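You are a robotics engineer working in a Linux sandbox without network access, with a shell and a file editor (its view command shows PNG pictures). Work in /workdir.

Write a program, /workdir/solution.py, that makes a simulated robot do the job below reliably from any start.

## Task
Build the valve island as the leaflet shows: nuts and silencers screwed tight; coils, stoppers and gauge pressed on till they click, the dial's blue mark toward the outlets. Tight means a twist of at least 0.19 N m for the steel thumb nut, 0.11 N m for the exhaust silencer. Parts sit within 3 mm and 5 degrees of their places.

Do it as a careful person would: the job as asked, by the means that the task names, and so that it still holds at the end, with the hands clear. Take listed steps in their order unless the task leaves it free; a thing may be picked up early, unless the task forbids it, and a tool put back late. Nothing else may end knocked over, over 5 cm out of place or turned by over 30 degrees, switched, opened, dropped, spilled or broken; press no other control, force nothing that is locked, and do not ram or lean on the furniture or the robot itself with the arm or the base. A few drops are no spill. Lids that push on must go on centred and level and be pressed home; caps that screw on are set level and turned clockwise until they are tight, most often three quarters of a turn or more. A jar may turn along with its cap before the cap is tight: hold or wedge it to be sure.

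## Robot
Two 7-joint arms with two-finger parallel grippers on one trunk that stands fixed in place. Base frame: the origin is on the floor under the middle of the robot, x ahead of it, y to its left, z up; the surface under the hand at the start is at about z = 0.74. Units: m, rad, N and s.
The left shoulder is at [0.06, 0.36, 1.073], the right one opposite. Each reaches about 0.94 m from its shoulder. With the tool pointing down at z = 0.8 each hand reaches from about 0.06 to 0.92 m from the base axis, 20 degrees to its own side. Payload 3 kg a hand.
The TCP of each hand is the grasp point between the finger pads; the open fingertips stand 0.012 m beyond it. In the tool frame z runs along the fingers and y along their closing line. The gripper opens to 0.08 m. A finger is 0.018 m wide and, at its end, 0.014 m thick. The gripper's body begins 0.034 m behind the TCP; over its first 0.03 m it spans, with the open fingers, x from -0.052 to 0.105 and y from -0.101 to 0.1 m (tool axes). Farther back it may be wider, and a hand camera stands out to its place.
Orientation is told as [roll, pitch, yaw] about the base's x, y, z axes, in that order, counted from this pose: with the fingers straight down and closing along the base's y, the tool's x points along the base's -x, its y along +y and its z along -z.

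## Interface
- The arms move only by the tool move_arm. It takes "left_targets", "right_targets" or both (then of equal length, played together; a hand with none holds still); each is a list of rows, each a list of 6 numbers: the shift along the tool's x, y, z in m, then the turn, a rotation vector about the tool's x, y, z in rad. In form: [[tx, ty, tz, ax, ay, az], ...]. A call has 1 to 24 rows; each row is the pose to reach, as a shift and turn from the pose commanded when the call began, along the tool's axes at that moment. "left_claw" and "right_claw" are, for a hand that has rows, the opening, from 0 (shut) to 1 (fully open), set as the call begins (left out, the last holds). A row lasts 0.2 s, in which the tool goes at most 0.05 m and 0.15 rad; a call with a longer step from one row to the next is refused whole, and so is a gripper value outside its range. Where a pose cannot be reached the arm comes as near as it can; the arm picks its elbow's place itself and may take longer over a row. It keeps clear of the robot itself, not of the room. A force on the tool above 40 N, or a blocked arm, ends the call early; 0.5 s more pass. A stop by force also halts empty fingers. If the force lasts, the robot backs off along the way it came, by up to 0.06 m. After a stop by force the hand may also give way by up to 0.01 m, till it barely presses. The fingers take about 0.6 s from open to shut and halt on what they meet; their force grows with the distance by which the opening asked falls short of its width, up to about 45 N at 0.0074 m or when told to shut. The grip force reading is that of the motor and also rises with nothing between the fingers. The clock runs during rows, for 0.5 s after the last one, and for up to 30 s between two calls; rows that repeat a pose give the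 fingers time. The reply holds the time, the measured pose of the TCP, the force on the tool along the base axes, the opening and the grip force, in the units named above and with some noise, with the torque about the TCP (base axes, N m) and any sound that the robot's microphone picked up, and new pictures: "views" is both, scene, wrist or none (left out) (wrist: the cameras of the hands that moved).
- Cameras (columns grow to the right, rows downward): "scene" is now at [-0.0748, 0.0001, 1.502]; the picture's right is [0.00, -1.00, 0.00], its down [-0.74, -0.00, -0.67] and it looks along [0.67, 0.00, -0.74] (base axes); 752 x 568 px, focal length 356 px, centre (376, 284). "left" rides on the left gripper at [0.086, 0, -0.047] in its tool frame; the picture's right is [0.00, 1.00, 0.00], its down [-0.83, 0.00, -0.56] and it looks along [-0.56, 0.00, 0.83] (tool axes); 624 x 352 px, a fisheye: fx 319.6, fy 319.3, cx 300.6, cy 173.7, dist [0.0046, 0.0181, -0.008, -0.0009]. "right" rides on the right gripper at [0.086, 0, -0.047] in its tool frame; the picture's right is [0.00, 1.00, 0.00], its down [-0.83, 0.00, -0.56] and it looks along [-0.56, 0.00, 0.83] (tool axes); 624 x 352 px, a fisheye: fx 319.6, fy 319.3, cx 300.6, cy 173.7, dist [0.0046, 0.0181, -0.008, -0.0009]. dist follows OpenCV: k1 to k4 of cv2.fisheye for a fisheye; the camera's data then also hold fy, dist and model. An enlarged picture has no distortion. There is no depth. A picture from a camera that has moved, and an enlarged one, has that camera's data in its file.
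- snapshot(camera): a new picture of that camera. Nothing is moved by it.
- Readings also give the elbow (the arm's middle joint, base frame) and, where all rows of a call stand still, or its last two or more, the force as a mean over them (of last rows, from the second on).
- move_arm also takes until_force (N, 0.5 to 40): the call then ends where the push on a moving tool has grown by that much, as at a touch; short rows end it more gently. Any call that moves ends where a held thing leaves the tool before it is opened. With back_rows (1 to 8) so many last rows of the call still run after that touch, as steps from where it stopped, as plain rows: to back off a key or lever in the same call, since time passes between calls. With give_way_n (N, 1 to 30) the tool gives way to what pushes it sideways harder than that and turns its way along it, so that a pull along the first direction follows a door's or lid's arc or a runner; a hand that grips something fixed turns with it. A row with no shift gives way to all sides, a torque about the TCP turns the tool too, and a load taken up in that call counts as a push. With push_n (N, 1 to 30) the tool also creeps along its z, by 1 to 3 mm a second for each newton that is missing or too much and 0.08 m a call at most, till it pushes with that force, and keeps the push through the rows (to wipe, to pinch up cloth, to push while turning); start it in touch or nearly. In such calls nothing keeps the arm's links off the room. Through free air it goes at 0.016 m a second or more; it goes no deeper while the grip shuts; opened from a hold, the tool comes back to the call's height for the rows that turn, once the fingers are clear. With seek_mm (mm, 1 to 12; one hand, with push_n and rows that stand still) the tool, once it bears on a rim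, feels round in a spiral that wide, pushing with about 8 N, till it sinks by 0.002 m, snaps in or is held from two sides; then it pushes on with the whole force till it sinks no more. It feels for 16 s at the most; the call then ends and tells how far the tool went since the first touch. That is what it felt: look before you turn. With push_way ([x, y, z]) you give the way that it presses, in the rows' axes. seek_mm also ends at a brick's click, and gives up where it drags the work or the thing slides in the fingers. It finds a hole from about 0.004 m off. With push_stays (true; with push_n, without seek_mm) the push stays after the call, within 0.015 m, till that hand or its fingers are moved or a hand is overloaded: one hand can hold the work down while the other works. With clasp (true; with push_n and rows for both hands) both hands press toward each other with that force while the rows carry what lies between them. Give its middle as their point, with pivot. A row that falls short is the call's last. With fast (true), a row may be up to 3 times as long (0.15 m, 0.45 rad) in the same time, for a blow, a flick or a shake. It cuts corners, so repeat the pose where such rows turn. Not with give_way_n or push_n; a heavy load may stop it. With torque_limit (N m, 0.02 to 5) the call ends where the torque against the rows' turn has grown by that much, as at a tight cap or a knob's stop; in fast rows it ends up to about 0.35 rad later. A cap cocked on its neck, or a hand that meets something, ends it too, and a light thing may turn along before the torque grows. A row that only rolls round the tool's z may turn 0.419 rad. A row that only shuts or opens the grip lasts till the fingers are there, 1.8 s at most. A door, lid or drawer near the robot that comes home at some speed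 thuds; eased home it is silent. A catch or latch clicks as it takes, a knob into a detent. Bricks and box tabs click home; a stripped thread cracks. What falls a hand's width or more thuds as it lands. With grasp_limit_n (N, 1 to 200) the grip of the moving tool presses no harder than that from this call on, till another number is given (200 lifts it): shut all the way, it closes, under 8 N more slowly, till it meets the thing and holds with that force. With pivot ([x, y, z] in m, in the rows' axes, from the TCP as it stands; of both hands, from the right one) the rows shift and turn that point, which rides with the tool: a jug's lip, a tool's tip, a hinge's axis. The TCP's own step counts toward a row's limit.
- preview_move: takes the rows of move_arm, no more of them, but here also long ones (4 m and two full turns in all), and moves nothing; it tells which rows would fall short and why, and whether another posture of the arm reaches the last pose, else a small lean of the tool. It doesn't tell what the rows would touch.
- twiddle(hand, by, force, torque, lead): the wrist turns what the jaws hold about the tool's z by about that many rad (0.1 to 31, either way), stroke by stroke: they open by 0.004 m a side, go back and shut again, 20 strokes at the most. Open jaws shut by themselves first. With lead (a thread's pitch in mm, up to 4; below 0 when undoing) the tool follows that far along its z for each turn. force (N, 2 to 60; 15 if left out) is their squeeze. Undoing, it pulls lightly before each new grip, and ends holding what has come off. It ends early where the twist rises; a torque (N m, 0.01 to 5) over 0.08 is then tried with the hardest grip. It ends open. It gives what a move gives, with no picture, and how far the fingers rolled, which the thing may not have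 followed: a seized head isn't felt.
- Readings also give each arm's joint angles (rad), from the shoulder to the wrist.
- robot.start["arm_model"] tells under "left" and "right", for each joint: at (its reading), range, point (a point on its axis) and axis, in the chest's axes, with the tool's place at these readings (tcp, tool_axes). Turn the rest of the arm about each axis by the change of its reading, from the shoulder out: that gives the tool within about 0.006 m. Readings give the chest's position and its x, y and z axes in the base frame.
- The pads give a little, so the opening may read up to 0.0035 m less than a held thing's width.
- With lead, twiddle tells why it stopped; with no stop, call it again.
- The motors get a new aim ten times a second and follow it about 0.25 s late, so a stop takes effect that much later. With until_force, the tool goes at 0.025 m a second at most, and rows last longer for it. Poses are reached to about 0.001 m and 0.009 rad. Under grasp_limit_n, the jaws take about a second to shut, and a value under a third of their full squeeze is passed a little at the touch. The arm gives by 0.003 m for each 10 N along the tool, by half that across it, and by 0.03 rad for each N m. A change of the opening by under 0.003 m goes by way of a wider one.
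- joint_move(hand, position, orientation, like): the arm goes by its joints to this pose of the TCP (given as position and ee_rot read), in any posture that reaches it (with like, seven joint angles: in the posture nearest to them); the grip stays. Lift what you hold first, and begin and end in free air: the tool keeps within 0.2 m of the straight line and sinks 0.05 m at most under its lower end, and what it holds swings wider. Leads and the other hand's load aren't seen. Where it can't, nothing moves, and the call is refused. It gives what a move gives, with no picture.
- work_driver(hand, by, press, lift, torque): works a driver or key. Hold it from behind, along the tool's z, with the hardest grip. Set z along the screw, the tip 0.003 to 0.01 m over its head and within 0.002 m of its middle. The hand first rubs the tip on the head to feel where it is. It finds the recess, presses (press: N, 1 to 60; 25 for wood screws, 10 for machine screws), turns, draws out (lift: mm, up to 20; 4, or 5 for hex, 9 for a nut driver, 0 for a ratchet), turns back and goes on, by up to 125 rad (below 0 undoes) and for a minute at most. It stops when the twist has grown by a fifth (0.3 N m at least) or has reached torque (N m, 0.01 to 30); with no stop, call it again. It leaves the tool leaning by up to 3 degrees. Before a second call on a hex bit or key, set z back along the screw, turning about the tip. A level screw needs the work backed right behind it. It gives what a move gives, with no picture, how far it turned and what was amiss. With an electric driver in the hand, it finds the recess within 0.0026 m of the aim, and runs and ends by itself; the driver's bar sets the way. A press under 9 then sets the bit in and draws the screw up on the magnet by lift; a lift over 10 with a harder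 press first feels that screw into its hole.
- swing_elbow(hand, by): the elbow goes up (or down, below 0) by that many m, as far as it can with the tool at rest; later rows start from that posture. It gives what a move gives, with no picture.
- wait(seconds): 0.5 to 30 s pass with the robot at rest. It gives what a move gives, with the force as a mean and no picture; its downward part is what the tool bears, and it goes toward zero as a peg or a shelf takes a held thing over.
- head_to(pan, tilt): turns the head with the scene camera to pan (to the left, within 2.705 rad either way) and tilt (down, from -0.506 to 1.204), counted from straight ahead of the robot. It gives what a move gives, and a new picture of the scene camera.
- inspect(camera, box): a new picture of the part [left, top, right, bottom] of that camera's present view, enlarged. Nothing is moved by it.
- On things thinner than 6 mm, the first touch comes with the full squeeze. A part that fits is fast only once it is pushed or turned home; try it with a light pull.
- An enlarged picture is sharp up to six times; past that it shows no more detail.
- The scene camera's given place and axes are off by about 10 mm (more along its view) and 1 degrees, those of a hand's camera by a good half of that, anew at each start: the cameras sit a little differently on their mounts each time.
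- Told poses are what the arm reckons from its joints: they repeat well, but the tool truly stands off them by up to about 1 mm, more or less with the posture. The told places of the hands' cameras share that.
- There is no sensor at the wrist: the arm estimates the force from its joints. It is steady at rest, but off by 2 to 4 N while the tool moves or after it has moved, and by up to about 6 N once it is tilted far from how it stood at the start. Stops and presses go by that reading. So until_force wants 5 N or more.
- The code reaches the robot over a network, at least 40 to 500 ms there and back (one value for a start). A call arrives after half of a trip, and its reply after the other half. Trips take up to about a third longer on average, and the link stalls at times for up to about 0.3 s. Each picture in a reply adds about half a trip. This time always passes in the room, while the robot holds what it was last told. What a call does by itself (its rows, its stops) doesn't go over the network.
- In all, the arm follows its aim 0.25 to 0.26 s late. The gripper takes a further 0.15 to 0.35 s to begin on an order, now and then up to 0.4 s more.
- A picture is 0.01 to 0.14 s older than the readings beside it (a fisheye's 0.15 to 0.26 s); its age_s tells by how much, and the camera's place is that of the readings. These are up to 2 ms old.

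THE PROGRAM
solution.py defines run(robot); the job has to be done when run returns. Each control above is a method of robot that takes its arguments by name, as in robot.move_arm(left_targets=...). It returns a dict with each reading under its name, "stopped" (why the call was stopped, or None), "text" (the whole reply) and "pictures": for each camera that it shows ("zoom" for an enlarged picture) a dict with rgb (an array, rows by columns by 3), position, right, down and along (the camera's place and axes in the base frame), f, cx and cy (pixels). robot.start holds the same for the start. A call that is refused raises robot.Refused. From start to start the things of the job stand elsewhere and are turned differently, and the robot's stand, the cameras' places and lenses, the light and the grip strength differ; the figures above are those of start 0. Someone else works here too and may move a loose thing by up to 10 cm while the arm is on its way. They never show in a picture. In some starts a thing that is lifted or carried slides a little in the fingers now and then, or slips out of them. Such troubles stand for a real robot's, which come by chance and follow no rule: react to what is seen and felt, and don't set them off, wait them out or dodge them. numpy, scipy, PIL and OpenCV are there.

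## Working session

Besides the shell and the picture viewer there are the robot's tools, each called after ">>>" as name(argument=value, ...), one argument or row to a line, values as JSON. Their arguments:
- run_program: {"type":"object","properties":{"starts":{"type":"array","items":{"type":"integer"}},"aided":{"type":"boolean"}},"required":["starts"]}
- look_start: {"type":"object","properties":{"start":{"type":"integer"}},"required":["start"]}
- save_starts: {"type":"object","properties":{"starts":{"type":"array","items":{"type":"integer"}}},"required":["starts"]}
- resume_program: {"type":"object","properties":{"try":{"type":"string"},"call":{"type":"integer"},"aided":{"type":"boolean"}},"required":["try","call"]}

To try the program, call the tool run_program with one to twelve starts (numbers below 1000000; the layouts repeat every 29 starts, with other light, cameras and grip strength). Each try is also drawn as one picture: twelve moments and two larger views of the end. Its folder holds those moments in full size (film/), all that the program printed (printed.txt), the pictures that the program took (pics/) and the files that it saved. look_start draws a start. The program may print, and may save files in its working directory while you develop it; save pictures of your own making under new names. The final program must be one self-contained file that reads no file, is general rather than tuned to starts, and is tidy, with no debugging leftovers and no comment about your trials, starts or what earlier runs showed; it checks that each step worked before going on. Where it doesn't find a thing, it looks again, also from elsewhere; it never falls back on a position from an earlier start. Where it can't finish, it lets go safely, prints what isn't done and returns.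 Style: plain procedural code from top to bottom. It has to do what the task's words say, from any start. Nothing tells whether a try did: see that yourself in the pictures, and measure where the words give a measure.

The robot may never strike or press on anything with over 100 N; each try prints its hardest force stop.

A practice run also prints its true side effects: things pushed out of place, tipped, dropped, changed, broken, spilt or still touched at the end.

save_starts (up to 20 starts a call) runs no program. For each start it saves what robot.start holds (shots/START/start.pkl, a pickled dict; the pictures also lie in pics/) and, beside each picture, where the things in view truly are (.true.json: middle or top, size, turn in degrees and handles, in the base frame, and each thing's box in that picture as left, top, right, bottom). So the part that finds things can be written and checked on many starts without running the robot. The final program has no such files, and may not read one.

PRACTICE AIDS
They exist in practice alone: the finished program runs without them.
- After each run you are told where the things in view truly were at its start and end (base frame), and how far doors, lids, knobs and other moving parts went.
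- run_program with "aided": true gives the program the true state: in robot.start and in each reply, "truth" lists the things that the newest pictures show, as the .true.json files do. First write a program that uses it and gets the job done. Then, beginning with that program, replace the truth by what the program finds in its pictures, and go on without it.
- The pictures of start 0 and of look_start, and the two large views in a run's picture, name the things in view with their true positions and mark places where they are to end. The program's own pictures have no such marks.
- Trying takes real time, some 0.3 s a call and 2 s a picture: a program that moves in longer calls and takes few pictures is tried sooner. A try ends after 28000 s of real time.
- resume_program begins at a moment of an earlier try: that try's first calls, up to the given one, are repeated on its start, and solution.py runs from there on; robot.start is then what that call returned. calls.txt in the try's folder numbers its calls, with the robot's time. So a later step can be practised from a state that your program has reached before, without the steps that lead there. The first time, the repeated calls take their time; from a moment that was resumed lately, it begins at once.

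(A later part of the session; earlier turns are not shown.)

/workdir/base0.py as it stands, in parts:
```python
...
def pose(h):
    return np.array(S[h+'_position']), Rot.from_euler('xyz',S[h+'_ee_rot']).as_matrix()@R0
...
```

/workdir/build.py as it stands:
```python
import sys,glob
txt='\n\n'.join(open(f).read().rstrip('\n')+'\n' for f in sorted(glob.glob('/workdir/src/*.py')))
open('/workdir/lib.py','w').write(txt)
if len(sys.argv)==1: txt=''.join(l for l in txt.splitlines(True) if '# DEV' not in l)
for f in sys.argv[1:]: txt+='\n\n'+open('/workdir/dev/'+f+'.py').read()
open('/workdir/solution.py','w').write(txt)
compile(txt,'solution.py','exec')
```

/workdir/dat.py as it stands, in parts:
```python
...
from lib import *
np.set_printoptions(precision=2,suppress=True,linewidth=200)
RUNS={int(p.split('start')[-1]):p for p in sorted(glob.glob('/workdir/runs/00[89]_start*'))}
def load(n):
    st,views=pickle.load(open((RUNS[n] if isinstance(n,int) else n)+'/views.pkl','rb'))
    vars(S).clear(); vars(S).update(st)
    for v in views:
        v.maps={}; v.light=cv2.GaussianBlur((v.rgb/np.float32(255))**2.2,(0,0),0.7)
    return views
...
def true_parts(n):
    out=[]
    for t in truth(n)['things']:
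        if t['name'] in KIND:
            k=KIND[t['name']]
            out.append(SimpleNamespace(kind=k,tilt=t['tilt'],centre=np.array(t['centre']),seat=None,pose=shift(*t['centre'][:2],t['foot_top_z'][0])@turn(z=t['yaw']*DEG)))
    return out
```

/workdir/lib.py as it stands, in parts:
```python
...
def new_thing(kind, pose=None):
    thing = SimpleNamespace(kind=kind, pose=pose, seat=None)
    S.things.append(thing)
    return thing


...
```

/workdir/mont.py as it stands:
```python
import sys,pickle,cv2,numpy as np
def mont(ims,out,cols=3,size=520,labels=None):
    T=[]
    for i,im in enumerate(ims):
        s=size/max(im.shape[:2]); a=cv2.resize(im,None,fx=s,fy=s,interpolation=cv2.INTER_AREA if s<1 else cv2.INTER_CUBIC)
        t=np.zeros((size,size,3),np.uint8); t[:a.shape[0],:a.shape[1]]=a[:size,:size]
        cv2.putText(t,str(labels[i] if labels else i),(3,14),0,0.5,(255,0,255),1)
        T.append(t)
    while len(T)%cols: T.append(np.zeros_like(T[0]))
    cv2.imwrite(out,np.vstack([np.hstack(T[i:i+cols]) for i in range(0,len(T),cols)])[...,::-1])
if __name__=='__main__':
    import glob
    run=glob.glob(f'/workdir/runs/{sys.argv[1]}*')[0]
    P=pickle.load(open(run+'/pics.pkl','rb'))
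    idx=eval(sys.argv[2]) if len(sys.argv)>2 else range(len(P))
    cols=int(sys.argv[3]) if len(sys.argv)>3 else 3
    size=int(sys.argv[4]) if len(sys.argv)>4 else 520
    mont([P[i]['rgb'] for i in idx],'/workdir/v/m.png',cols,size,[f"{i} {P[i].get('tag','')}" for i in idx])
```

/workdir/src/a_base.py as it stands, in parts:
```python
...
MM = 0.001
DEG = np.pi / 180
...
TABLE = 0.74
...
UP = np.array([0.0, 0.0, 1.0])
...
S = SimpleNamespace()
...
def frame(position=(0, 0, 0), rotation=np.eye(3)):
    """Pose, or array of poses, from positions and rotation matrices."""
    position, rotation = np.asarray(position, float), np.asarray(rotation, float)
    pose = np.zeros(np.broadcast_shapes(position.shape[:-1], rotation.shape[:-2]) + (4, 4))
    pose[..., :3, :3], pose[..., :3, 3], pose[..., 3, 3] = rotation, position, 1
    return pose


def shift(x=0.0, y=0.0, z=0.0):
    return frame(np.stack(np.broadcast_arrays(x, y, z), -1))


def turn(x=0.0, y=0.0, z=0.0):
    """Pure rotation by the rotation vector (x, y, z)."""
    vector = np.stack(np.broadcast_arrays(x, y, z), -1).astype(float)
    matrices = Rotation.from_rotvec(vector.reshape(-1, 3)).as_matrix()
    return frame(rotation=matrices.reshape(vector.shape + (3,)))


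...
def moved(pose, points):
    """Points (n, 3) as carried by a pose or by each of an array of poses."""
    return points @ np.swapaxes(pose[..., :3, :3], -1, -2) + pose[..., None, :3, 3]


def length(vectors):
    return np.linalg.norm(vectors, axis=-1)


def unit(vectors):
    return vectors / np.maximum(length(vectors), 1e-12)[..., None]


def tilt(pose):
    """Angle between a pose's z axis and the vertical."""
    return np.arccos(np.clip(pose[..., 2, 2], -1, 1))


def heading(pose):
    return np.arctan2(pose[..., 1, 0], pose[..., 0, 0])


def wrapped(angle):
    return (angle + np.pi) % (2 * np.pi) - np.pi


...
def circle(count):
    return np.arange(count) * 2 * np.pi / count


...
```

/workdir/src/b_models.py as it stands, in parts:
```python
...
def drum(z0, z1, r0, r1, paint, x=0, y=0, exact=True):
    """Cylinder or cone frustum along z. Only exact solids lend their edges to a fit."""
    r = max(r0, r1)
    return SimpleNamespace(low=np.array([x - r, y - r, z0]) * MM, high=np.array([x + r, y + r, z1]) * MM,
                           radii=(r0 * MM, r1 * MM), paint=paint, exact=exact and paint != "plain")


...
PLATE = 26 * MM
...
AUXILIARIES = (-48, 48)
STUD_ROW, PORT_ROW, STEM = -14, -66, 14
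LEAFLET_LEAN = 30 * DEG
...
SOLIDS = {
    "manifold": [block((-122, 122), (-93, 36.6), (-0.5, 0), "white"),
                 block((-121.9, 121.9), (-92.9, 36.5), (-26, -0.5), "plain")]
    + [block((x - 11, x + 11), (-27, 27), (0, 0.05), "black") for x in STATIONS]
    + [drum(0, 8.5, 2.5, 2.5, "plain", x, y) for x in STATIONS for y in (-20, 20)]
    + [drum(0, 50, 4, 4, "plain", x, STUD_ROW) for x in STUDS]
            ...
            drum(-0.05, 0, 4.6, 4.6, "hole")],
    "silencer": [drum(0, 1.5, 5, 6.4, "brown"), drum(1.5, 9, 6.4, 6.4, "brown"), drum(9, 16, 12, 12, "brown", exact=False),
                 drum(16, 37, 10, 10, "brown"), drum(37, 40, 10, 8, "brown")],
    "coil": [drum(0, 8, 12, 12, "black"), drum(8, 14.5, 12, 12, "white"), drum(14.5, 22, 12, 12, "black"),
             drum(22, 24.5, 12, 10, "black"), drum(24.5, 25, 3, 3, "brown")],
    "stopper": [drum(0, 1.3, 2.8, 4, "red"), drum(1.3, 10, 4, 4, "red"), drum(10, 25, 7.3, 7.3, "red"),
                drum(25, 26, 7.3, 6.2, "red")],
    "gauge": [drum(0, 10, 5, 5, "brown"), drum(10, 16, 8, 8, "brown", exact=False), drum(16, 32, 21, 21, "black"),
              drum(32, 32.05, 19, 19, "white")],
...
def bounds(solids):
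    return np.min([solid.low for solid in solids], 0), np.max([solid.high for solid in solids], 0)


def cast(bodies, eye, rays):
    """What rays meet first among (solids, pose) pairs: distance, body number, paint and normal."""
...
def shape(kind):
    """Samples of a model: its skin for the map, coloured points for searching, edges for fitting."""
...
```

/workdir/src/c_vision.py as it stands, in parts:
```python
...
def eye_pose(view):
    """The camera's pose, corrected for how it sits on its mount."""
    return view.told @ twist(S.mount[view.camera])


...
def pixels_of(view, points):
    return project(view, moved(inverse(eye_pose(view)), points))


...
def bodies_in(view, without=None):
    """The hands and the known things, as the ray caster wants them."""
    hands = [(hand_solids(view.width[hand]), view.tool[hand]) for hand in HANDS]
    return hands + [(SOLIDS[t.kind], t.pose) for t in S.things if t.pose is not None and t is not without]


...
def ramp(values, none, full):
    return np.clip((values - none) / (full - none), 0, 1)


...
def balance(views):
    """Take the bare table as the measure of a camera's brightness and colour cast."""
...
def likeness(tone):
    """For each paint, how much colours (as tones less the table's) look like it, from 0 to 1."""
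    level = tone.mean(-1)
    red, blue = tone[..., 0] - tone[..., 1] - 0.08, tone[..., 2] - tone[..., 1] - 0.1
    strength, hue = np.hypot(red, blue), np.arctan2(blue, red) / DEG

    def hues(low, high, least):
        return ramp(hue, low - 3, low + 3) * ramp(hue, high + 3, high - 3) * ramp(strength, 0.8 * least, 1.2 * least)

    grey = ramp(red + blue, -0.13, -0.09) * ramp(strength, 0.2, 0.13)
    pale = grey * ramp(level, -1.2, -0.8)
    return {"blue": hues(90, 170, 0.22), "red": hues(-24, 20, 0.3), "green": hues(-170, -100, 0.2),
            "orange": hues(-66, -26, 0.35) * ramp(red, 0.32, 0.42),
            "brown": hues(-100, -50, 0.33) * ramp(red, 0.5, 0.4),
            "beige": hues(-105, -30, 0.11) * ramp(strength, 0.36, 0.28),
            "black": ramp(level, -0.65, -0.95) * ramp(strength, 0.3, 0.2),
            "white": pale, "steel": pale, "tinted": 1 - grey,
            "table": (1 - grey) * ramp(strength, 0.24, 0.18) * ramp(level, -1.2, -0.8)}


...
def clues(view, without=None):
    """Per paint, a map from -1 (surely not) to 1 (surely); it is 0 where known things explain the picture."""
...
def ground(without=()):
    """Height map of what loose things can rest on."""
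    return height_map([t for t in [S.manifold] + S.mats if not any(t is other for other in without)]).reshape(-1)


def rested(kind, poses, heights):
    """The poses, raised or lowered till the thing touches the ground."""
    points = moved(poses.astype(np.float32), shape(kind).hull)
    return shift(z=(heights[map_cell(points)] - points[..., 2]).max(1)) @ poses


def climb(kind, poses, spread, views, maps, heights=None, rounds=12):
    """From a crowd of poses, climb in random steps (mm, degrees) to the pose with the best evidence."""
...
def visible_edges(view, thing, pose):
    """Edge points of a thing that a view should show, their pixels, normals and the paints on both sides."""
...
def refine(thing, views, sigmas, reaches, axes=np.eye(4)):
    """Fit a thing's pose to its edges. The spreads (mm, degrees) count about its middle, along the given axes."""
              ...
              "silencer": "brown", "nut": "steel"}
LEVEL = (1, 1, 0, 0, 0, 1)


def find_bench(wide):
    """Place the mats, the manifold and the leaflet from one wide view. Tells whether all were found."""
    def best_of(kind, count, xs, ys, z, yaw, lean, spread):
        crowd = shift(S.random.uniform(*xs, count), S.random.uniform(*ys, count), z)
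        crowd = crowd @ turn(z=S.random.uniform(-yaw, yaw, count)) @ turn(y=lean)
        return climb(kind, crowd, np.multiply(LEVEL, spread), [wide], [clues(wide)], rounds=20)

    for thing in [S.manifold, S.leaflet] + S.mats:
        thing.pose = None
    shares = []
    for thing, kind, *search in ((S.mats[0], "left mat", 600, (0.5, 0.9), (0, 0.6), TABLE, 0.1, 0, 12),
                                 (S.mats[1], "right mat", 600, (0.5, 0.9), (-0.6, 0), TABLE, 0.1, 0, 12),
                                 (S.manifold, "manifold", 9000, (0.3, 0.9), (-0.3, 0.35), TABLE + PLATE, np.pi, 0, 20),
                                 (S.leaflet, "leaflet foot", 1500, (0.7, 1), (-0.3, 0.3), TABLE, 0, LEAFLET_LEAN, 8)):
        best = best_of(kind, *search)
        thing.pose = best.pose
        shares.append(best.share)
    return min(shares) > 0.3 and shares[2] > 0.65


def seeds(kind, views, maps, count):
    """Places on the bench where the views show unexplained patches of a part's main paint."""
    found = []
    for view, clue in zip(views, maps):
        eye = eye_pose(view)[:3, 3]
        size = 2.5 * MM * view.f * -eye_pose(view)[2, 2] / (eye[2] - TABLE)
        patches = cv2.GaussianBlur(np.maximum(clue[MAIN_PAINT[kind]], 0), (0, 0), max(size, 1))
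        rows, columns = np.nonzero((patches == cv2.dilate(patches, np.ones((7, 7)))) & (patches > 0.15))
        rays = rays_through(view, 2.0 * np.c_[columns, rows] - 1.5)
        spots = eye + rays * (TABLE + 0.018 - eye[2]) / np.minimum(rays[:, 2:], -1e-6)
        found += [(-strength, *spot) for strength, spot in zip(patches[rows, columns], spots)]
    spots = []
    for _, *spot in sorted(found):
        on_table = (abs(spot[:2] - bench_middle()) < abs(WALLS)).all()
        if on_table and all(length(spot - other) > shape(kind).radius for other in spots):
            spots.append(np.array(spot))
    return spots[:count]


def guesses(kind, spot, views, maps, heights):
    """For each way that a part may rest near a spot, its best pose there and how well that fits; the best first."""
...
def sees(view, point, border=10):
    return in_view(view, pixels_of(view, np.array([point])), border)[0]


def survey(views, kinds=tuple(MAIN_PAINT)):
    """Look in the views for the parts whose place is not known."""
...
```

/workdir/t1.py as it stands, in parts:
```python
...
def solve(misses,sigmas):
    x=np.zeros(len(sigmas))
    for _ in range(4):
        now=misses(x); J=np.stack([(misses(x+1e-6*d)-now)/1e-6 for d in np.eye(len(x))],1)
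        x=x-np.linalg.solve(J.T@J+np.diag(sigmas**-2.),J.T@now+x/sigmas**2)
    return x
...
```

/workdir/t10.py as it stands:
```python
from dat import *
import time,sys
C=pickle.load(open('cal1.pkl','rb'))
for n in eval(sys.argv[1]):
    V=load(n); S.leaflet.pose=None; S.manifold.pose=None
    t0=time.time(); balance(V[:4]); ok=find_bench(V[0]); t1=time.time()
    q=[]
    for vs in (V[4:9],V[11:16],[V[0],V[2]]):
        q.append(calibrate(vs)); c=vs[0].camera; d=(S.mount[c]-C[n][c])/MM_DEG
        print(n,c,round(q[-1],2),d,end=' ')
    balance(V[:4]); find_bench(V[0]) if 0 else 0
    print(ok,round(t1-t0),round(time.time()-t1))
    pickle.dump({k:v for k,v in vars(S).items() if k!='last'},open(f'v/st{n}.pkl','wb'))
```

```bash
cd /workdir && python3 - <<'E'
p='/workdir/src/c_vision.py'; s=open(p).read()
old=s[s.index("def find_bench("):s.index("def seeds(")]
s=s.replace(old,'''def strewn(count, xs, ys, z, yaw):
    """Level poses at random within these bounds."""
    places = shift(S.random.uniform(*xs, count), S.random.uniform(*ys, count), z)
    return places @ turn(z=S.random.uniform(-yaw, yaw, count))


def find_manifold(views):
    """Search the whole bench for the manifold. Tells whether it was found."""
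    maps = [clues(view, S.manifold) for view in views]
    best = None
    for attempt in range(8):
        crowd = strewn(5000, (0.3, 0.9), (-0.3, 0.35), TABLE + PLATE, np.pi)
        find = climb("manifold", crowd, 20 * LEVEL, views, maps, rounds=20)
        about_turn = find.pose @ shift(y=-28 * MM) @ turn(z=np.pi) @ shift(y=28 * MM)
        rivals = np.array([find.pose, about_turn])[:, None] @ shift(x=0.04 * np.arange(-2, 3))
        find = climb("manifold", np.repeat(rivals.reshape(-1, 4, 4), 2, 0), 8 * LEVEL, views, maps)
        best = find if best is None or find.total > best.total else best
        if attempt and best.share > 0.78:
            break
    S.manifold.pose = best.pose
    return best.share > 0.5


def find_bench(wide):
    """Place the mats and the leaflet from one wide view. Tells whether all were found."""
    maps = [clues(wide)]
    finds = [climb("left mat", strewn(600, (0.5, 0.9), (0, 0.6), TABLE, 0.1), 12 * LEVEL, [wide], maps),
             climb("right mat", strewn(600, (0.5, 0.9), (-0.6, 0), TABLE, 0.1), 12 * LEVEL, [wide], maps),
             climb("leaflet foot", strewn(1500, (0.7, 1), (-0.3, 0.3), TABLE, 0) @ turn(y=LEAFLET_LEAN), 8 * LEVEL,
                   [wide], maps)]
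    for thing, find in zip(S.mats + [S.leaflet], finds):
        thing.pose = find.pose
    return min(find.share for find in finds) > 0.3


''').replace("LEVEL = (1, 1, 0, 0, 0, 1)","LEVEL = np.array([1, 1, 0, 0, 0, 1])")
open(p,'w').write(s)
s=open('t10.py').read()
s=s.replace("ok=find_bench(V[0]);","ok=find_bench(V[0]),find_manifold(V[:1]);").replace("balance(V[:4]); find_bench(V[0]) if 0 else 0","""S.leaflet.pose=S.mats[0].pose=S.mats[1].pose=None; find_bench(V[0]); balance(V[:4])
    print([round(refine(m,V[:4],5*LEVEL,(6,4,2)),2) for m in S.mats+[S.leaflet]],end=' ')""").replace("print(n,c,round(q[-1],2),d,end=' ')","print(n,c,round(q[-1],2),end=' ')")
open('t10.py','w').write(s)
E
python3 build.py; export OMP_NUM_THREADS=1 OPENBLAS_NUM_THREADS=1; (python3 t10.py [0,1,2,3,4,5] > v/a.txt 2>&1 & python3 t10.py [7,10,12,13,16] > v/b.txt 2>&1; wait); cat v/a.txt v/b.txt | sed 's/np.float..//g'
```

```text
0 left 0.95 0 right 0.95 0 scene 0.9 [(0.56), (0.64), (0.69)] (np.True_, np.True_) 5 9
1 left 0.95 1 right 0.95 1 scene 0.89 [(0.54), (0.62), (0.67)] (np.True_, np.True_) 3 8
2 left 0.93 2 right 0.95 2 scene 0.92 [(0.63), (0.6), (0.61)] (np.True_, np.True_) 3 9
3 left 0.94 3 right 0.95 3 scene 0.96 [(0.66), (0.64), (0.68)] (np.True_, np.True_) 3 8
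4 left 0.95 4 right 0.95 4 scene 0.93 [(0.54), (0.62), (0.65)] (np.True_, np.True_) 3 7
5 left 0.95 5 right 0.95 5 scene 0.94 [(0.6), (0.64), (0.66)] (np.True_, np.True_) 2 7
7 left 0.95 7 right 0.94 7 scene 0.94 [(0.47), (0.65), (0.65)] (np.True_, np.True_) 5 8
10 left 0.95 10 right 0.94 10 scene 0.92 [(0.66), (0.63), (0.66)] (np.True_, np.True_) 3 9
12 left 0.92 12 right 0.94 12 scene 0.91 [(0.61), (0.61), (0.64)] (np.True_, np.True_) 3 9
13 left 0.95 13 right 0.95 13 scene 0.92 [(0.6), (0.69), (0.67)] (np.True_, np.True_) 3 8
16 left 0.95 16 right 0.95 16 scene 0.92 [(0.72), (0.53), (0.67)] (np.True_, np.True_) 3 8
```

```bash
cd /workdir; cat >> dat.py <<'E'
def load2(n):
    V=load(n); vars(S).update(pickle.load(open(f'/workdir/v/st{n}.pkl','rb'))); return V
COUNT=dict(bar=1,valve=4,gauge=1,coil=4,stopper=2,silencer=2,nut=2)
def middle_of(t): return moved(t.pose,shape(t.kind).middle[None])[0]
E
cat > t11.py <<'E'
from dat import *
import time,sys
for n in eval(sys.argv[1]):
    V=load2(n); t0=time.time()
    for k,c in COUNT.items():
        for _ in range(c): new_thing(k)
    survey(V[1:4])
    print('start',n,round(time.time()-t0),'s')
    used=set()
    for p in true_parts(n):
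        c=[t for t in S.things if t.kind==p.kind and t.pose is not None and length(middle_of(t)-p.centre)<.02]
        if not c: print('  MISSED',p.kind,p.centre,p.tilt); continue
        t=c[0]; used.add(id(t)); e=(middle_of(t)-p.centre)*1e3; dy=wrapped(heading(t.pose)-heading(p.pose))/DEG if t.kind in('valve','bar') and p.tilt<45 else 0
        if t.kind=='bar': dy=(dy+90)%180-90
        f=[f for k,f in S.finds if f.pose is t.pose][0]
        if length(e)>5 or abs(tilt(t.pose)/DEG-p.tilt)>4 or abs(dy)>4 or f.share+f.edges<1.15: print('  ',p.kind,p.centre,e.round(1),'tilt',p.tilt,round(tilt(t.pose)/DEG),'dyaw',round(dy),f.way,'%.2f %.2f'%(f.share,f.edges))
    for t in S.things[4:]:
        if t.pose is None and t.kind=='gauge': print('  no gauge')
        if t.pose is not None and id(t) not in used:
            f=[f for k,f in S.finds if f.pose is t.pose][0]; print('   extra',t.kind,middle_of(t).round(3),f.way,'%.2f %.2f'%(f.share,f.edges))
    rej=[(k,f.way[:3],round(float(f.share),2),round(float(f.edges),2)) for k,f in S.finds if not any(t.kind==k and t.pose is not None and length(middle_of(t)-moved(f.pose,shape(k).middle[None])[0])<.02 for t in S.things) and f.share+f.edges>.7]
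    if rej: print('   rejected',rej)
    pickle.dump({k:v for k,v in vars(S).items() if k not in('last','finds')},open(f'v/su{n}.pkl','wb'))
E
cat > par.sh <<'E'
export OMP_NUM_THREADS=1 OPENBLAS_NUM_THREADS=1; python3 build.py; (python3 $1 [0,1,2,3,4,5] > v/a.txt 2>&1 & python3 $1 [7,10,12,13,16] > v/b.txt 2>&1; wait); cat v/a.txt v/b.txt | sed 's/np.float..//g'
E
sed -i 's/precision=2/precision=3/' dat.py; bash par.sh t11.py
```

```text
start 0 24 s
   bar [0.477 0.042 0.744] [-8.9 12.   2.2] tilt 0 1 dyaw 0 leaning 0.89 0.84
   coil [0.699 0.435 0.76 ] [-0.5 -2.6  1.4] tilt 0 5 dyaw 0 leaning 0.57 0.85
   silencer [0.801 0.178 0.76 ] [ 1.1 -1.9  0.2] tilt 0 0 dyaw 0 upright 0.45 0.57
   extra gauge [ 0.84  -0.192  0.76 ] leaning 0.74 0.50
   rejected [('nut', 'lea', 0.98, 0.11), ('nut', 'lea', 1.0, 0.02), ('nut', 'lyi', 0.28, 0.66)]
start 1 22 s
   coil [0.78  0.106 0.752] [-0.1 -0.6  0.8] tilt 0 0 dyaw 0 upright 0.39 0.74
   silencer [ 0.495 -0.22   0.76 ] [ 8.5 -5.1 -8.4] tilt 0 97 dyaw 0 lying 0.87 0.75
   stopper [ 0.818 -0.217  0.753] [ 2.4 -0.9  0.2] tilt 0 11 dyaw 0 leaning 0.50 0.86
   extra gauge [ 0.828 -0.353  0.756] upright 0.69 0.52
   rejected [('nut', 'lyi', 0.98, 0.01)]
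start 2 23 s
   silencer [ 0.566 -0.183  0.76 ] [ 8.3 -3.  -8.2] tilt 0 95 dyaw 0 lying 0.85 0.68
   extra gauge [ 0.567 -0.372  0.756] upright 0.69 0.57
start 3 20 s
   silencer [ 0.702 -0.055  0.76 ] [ 9.7 -1.8 -6.9] tilt 0 85 dyaw 0 lying 0.87 0.68
   silencer [ 0.902 -0.188  0.76 ] [10.3 -3.1 -5.4] tilt 0 78 dyaw 0 lying 0.79 0.69
  no gauge
   rejected [('gauge', 'upr', 0.37, 0.5), ('coil', 'lyi', 0.48, 0.25), ('nut', 'lea', 1.0, 0.07)]
start 4 19 s
  MISSED nut [ 0.576 -0.166  0.76 ] 0
   silencer [ 0.542 -0.227  0.768] [ 6.5 -1.1 -8. ] tilt 0 92 dyaw 0 lying 0.98 0.66
   extra gauge [ 0.821 -0.368  0.756] upright 0.69 0.56
   extra nut [ 0.776 -0.59   0.752] upright 1.10 0.53
   rejected [('nut', 'lea', 0.99, 0.22), ('nut', 'upr', 0.79, 0.61), ('nut', 'lea', 0.72, 0.31)]
start 5 24 s
  MISSED valve [0.561 0.552 0.763] 0
  MISSED coil [0.683 0.589 0.752] 0
   stopper [ 0.62  -0.356  0.747] [5.2 0.2 0.3] tilt 90 90 dyaw 0 lying 0.88 0.67
   silencer [ 0.826 -0.219  0.76 ] [4.6 1.6 0.2] tilt 0 5 dyaw 0 leaning 0.81 0.62
   extra gauge [ 0.538 -0.219  0.764] upright 0.75 0.53
   rejected [('valve', 'upr', 0.15, 0.79), ('valve', 'upr', 0.15, 0.77), ('valve', 'upr', 0.15, 0.79), ('valve', 'lea', 0.16, 0.76), ('nut', 'lyi', 1.0, 0.12), ('nut', 'lea', 0.77, 0.19), ('nut', 'lea', 0.83, 0.15)]
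start 7 22 s
   nut [ 0.593 -0.439  0.76 ] [-0.8  0.6  0.5] tilt 0 0 dyaw 0 upright 0.43 0.69
   extra gauge [ 0.863 -0.369  0.756] upright 0.68 0.53
   rejected [('gauge', 'lyi', 0.36, 0.39), ('gauge', 'lyi', 0.35, 0.36), ('nut', 'lea', 0.81, 0.22), ('nut', 'lea', 0.56, 0.2)]
start 10 20 s
   extra gauge [ 0.629 -0.349  0.764] upright 0.70 0.51
   rejected [('nut', 'lyi', 0.64, 0.32), ('nut', 'lyi', 1.01, 0.21)]
start 12 21 s
   coil [0.594 0.204 0.752] [-1.8 -0.2  2.6] tilt 0 5 dyaw 0 leaning 0.46 0.85
  MISSED coil [0.632 0.538 0.752] 87
   coil [0.644 0.44  0.76 ] [-0.9  0.2  1.7] tilt 0 6 dyaw 0 leaning 0.52 0.87
   silencer [ 0.652 -0.083  0.768] [ 8.5 -0.3 -7.3] tilt 0 88 dyaw 0 lying 0.85 0.69
   silencer [ 0.864 -0.144  0.768] [10.  -0.6 -7.8] tilt 0 0 dyaw 0 upright 0.86 0.46
   extra gauge [ 0.749 -0.054  0.76 ] lying 0.75 0.53
   rejected [('nut', 'lea', 0.99, 0.23)]
start 13 18 s
   valve [0.525 0.299 0.77 ] [-0.1 -0.6  1.2] tilt 15 0 dyaw 5 upright 0.74 0.50
   valve [0.586 0.503 0.763] [-1.3 -0.3 -0.1] tilt 0 0 dyaw -1 upright 0.41 0.71
   coil [0.747 0.496 0.752] [-1.6 -1.   1.3] tilt 0 5 dyaw 0 leaning 0.46 0.87
   silencer [ 0.522 -0.297  0.768] [ 9.1 -5.5 -8. ] tilt 0 92 dyaw 0 lying 0.93 0.59
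   extra gauge [ 0.715 -0.36   0.764] upright 0.67 0.54
   rejected [('nut', 'lea', 1.0, 0.18), ('nut', 'lea', 0.76, 0.14), ('nut', 'lea', 0.88, 0.26), ('nut', 'lea', 1.0, 0.08)]
start 16 23 s
   coil [0.834 0.467 0.752] [2.9 1.2 1.3] tilt 0 5 dyaw 0 leaning 0.39 0.84
  MISSED nut [ 0.869 -0.259  0.752] 180
   silencer [ 0.555 -0.001  0.76 ] [ 8.1  1.2 -8.1] tilt 0 94 dyaw 0 lying 0.83 0.75
   extra gauge [ 0.747 -0.433  0.756] upright 0.70 0.51
   extra nut [ 0.808 -0.617  0.755] leaning 1.05 0.45
   rejected [('nut', 'lea', 1.01, 0.03), ('nut', 'lea', 0.77, 0.32), ('nut', 'lea', 0.72, 0.26), ('nut', 'lea', 0.97, 0.07)]
```

```bash
cd /workdir && cat >> dat.py <<'E'
def load3(n):
    V=load(n); vars(S).update(pickle.load(open(f'/workdir/v/su{n}.pkl','rb'))); return V
def crop(view,point,radius,things=None,size=330,img=None):
    px=pixels_of(view,np.array([point]))[0]; r=radius*view.f/length(point-eye_pose(view)[:3,3]); k=size/2/r
    M=np.array([[k,0,size/2-k*px[0]],[0,k,size/2-k*px[1]]])
    im=cv2.warpAffine(view.rgb if img is None else img,M,(size,size),flags=cv2.INTER_CUBIC)
    for t in things or []:
        for p in visible_edges(view,t,t.pose).pixels:
            cv2.circle(im,tuple((M@np.r_[p,1]).round().astype(int).tolist()),1,(255,0,255),-1)
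    return im
E
cat > t12.py <<'E'
from dat import *
from mont import mont
ims=[];lab=[]
for n in (0,12,2,3,7):
    V=load3(n); g=[t for t in S.things if t.kind=='gauge'][0]
    c=middle_of(g) if g.pose is not None else np.array([.80,-.045,.76])
    vs=[v for v in V if sees(v,c,30) and cast(bodies_in(v)[:2],eye_pose(v)[:3,3],unit(c-eye_pose(v)[:3,3])[None])[1][0]<0]
    vs.sort(key=lambda v:-v.f/length(c-eye_pose(v)[:3,3]))
    for v in (vs+vs)[:5]: ims.append(crop(v,c,.035,[g] if g.pose is not None else [])); lab.append(f'{n} {v.camera}')
mont(ims,'v/m.png',5,330,lab)
E
python3 t12.py
```

```text
(no output)
```

View /workdir/v/m.png

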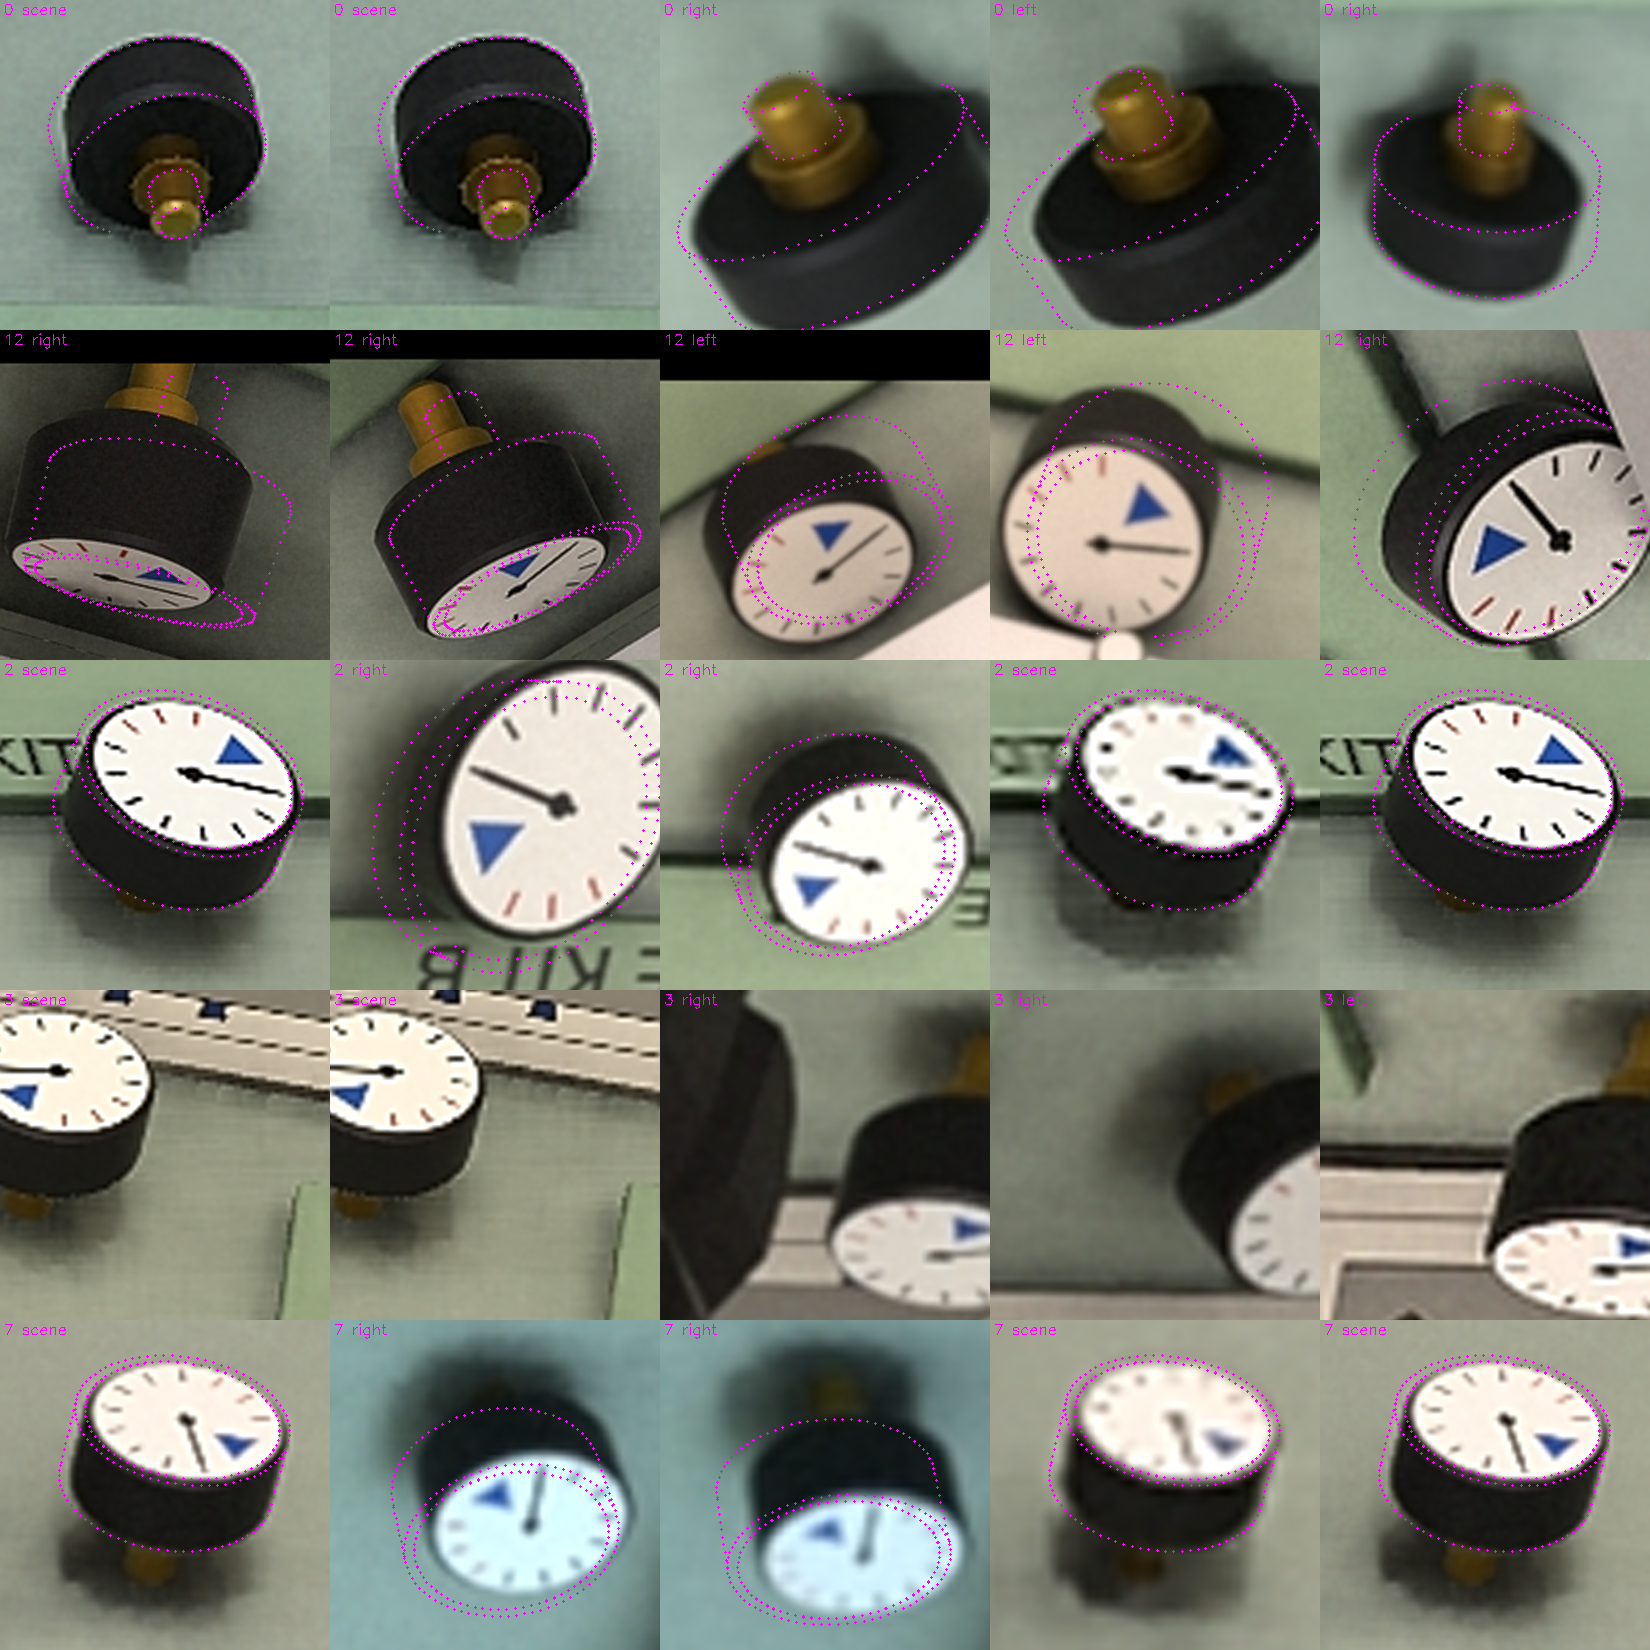

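```bash
cd /workdir && python3 - <<'E'
p='/workdir/src/b_models.py'; s=open(p).read()
old=s[s.index('    "gauge": ['):s.index('    "left mat"')]
s=s.replace(old,'''    "gauge": [drum(0, 1.3, 3.8, 5, "brass"), drum(1.3, 10, 5, 5, "brass"), drum(10, 18, 7.5, 7.5, "brass"),
              drum(18, 19.5, 18.5, 20, "black"), drum(19.5, 34.5, 20, 20, "black"), drum(34.5, 36, 20, 18.5, "black"),
              drum(36, 36.05, 18.4, 18.4, "white"), drum(36.05, 36.1, 3.5, 3.5, "blue", 0, -MARK, exact=False)],
''')
s=s.replace("STUD_ROW, PORT_ROW, STEM = -14, -66, 14","STUD_ROW, PORT_ROW, STEM, MARK = -14, -66, 14, 10.5")
s=s.replace('drum(0, 1.5, 5, 6.4, "brown"), drum(1.5, 9, 6.4, 6.4, "brown"), drum(9, 16, 12, 12, "brown"','drum(0, 1.5, 5, 6.4, "brass"), drum(1.5, 9, 6.4, 6.4, "brass"), drum(9, 16, 12, 12, "brass"')
s=s.replace('drum(24.5, 25, 3, 3, "brown")','drum(24.5, 25, 3, 3, "brass")')
open(p,'w').write(s)
p='/workdir/src/c_vision.py'; s=open(p).read()
s=s.replace('''            "brown": hues(-100, -50, 0.33) * ramp(red, 0.5, 0.4),
''','''            "brown": hues(-74, -50, 0.33) * ramp(red, 0.5, 0.4), "brass": hues(-100, -68, 0.3),
''')
open(p,'w').write(s)
E
python3 build.py; cat > t13.py <<'E'
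from dat import *
import sys,collections
kinds=sys.argv[1].split(',')
ROWS=collections.defaultdict(list)
for n in sorted(RUNS):
  V=load3(n)
  for t in S.things:
    if t.kind not in kinds or t.pose is None: continue
    c=middle_of(t)
    vs=[v for v in V[1:] if sees(v,c,25) and cast(bodies_in(v,t),eye_pose(v)[:3,3],unit(c-eye_pose(v)[:3,3])[None])[0][0]>length(c-eye_pose(v)[:3,3])]
    cam=collections.Counter(v.camera for v in vs if v.camera!='scene' and v.f/length(c-eye_pose(v)[:3,3])>1200).most_common(1)
    if not cam or cam[0][1]<(1 if t.kind=='gauge' else 3): continue
    vs=[v for v in vs if v.camera==cam[0][0]]
    t.pose=None
    g=guesses(t.kind,c,vs,[clues(v) for v in vs],ground())
    if not g: continue
    g=g[0]; t.pose=g.pose; up=tilt(t.pose)<5*DEG
    if up: t.pose=rested(t.kind,(frame(t.pose[:3,3])@turn(z=heading(t.pose)))[None],ground())[0]
    q=refine(t,vs,(2,2,.4,0,0,3) if up else (2,2,2,5,5,5),(2,1.5,1.5))
    E,r=S.last; k=0
    if t.kind=='gauge': print(n,g.way,len(vs),round(q,2),middle_of(t))
    for v,e in zip(vs,E):
        m=len(e.points); rr=r[k:k+m]*e.sigma; k+=m
        if not m: continue
        p=e.points; cen=np.array([0,.014,0]) if t.kind=='valve' else np.zeros(3)
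        rad=length((p-cen)[:,:2]); out=unit((p-cen)*[1,1,0])
        dirs=[out,np.tile(UP,(m,1))]
        keys=[(round(a*1e3,1),round(b*1e3,1)) for a,b in zip(rad,p[:,2])]
        nodes={(round(r_*1e3,1),round(z*1e3,1)) for s in SOLIDS[t.kind] if s.radii for r_,z in zip(s.radii,(s.low[2],s.high[2]))}
        keys=[k_ if k_ in nodes else ('side',k_[0]) for k_ in keys]
        if t.kind in('valve','bar'):
            for i in range(m):
                if t.kind=='bar' or p[i,2]<.0301 and abs(rad[i]-.0045)>1e-5:
                    a=np.round(abs(p[i])*1e3,2); lab=a[0]==12.05
                    if t.kind=='bar':
                        hr=np.hypot(a[0]-102,a[1]); keys[i]=('hole',) if hr<6 else ('end',) if a[0]==114 else ('long',a[2]) if a[1]==9 else ('x',)
                        dirs[0][i]=unit(np.array([np.sign(p[i,0])*(a[0]-102)*MM,p[i,1],0])) if hr<6 else np.sign(p[i])*([1,0,0] if a[0]==114 else [0,1,0])
                    else:
                        keys[i]=(('label end',) if a[1]==SOLIDS['valve'][1].high[1]*1e3 else ('label z',a[2])) if lab else ('end',) if a[1]==28 else ('long',a[2])
                        dirs[0][i]=np.sign(p[i])*([0,1,0] if 'end' in keys[i][0] else [1,0,0])
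        G=np.stack([((pixels_of(v,moved(t.pose,p+1e-3*d))-pixels_of(v,moved(t.pose,p)))*e.normals).sum(1) for d in dirs],1)
        for i in range(m): ROWS[t.kind,keys[i]].append((*G[i],-rr[i],e.clear[i]))
for k in sorted(ROWS,key=str):
    a=np.array(ROWS[k])
    if len(a)<25: continue
    x=np.zeros(2)
    for _ in range(10):
        w=a[:,3]/(1+((a[:,:2]@x-a[:,2])/1.)**2)
        x=np.linalg.solve(a[:,:2].T@(a[:,:2]*w[:,None])+np.eye(2)*3,a[:,:2].T@(w*a[:,2]))
    print(k[0],*k[1],'| n',len(a),'d',x.round(2),'ok',round(np.mean(a[:,3]*(abs(a[:,:2]@x-a[:,2])<1)),2))
E
export OMP_NUM_THREADS=1 OPENBLAS_NUM_THREADS=1; (python3 t13.py gauge,valve,bar,stopper > v/a.txt 2>&1 & python3 t13.py coil,nut,silencer > v/b.txt 2>&1; wait); cat v/a.txt v/b.txt
```

```text
12 leaning 4 0.57 [ 0.756 -0.055  0.754]
bar end | n 79 d [-0.08  0.09] ok 0.93
bar hole | n 104 d [-0.25 -0.06] ok 0.99
bar long 8.0 | n 785 d [-0.2   0.11] ok 0.85
gauge side 20.0 | n 48 d [-0.04 -0.  ] ok 0.88
gauge 18.4 36.0 | n 384 d [-0.4   0.16] ok 0.71
gauge 18.5 36.0 | n 192 d [-0.42  0.15] ok 0.68
gauge 20.0 19.5 | n 218 d [ 0.04 -0.15] ok 0.64
gauge 20.0 34.5 | n 238 d [ 0.11 -0.36] ok 0.71
stopper side 7.3 | n 320 d [0.1 0. ] ok 0.84
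stopper 6.2 26.0 | n 129 d [ 0.89 -0.73] ok 0.95
stopper 7.3 10.0 | n 247 d [ 0.03 -0.55] ok 0.79
stopper 7.3 25.0 | n 696 d [ 0.29 -0.63] ok 0.92
valve end | n 902 d [-0.13  0.1 ] ok 0.83
valve label end | n 149 d [0.95 0.  ] ok 0.91
valve label z 14.0 | n 266 d [ 0.08 -0.04] ok 0.96
valve label z 25.0 | n 296 d [-0.27  0.58] ok 0.93
valve long 0.0 | n 67 d [-0.41 -0.28] ok 1.0
valve long 30.0 | n 681 d [-0.02 -0.12] ok 0.71
valve side 4.5 | n 236 d [-0.16 -0.01] ok 0.49
valve 3.0 46.0 | n 60 d [ 0.33 -0.07] ok 0.62
valve 4.5 30.0 | n 124 d [0.03 0.26] ok 0.5
valve 4.5 44.5 | n 242 d [-0.11  0.11] ok 0.65
coil side 11.5 | n 37 d [0.6  0.48] ok 0.8
coil side 12.0 | n 1216 d [-0.03 -0.  ] ok 0.81
coil 10.0 24.5 | n 457 d [0.84 0.11] ok 0.88
coil 12.0 14.5 | n 2168 d [ 0.11 -0.55] ok 0.91
coil 12.0 22.0 | n 2664 d [0.14 0.19] ok 0.87
coil 12.0 8.0 | n 2284 d [-0.13 -0.45] ok 0.74
coil 3.0 24.5 | n 665 d [-0.29  1.13] ok 0.89
coil 3.0 25.0 | n 672 d [-0.29  0.71] ok 0.9
nut side 12.6 | n 230 d [-0.17 -0.  ] ok 0.5
nut 12.6 13.0 | n 285 d [0.11 0.12] ok 0.39
nut 12.6 25.0 | n 699 d [-0.22 -0.14] ok 0.71
nut 7.5 2.2 | n 82 d [ 0.41 -0.41] ok 0.45
nut 9.0 2.2 | n 107 d [-0.24  0.24] ok 0.6
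silencer side 10.0 | n 382 d [ 0.46 -0.  ] ok 0.79
silencer side 6.4 | n 33 d [-0.04  0.  ] ok 0.75
silencer 10.0 16.0 | n 273 d [ 0.46 -1.19] ok 0.53
silencer 10.0 37.0 | n 630 d [ 0.21 -0.03] ok 0.73
silencer 5.0 0.0 | n 48 d [-0.65 -0.17] ok 0.67
silencer 6.4 1.5 | n 138 d [-0.17  0.76] ok 0.42
silencer 8.0 40.0 | n 462 d [ 0.72 -0.46] ok 0.51
```

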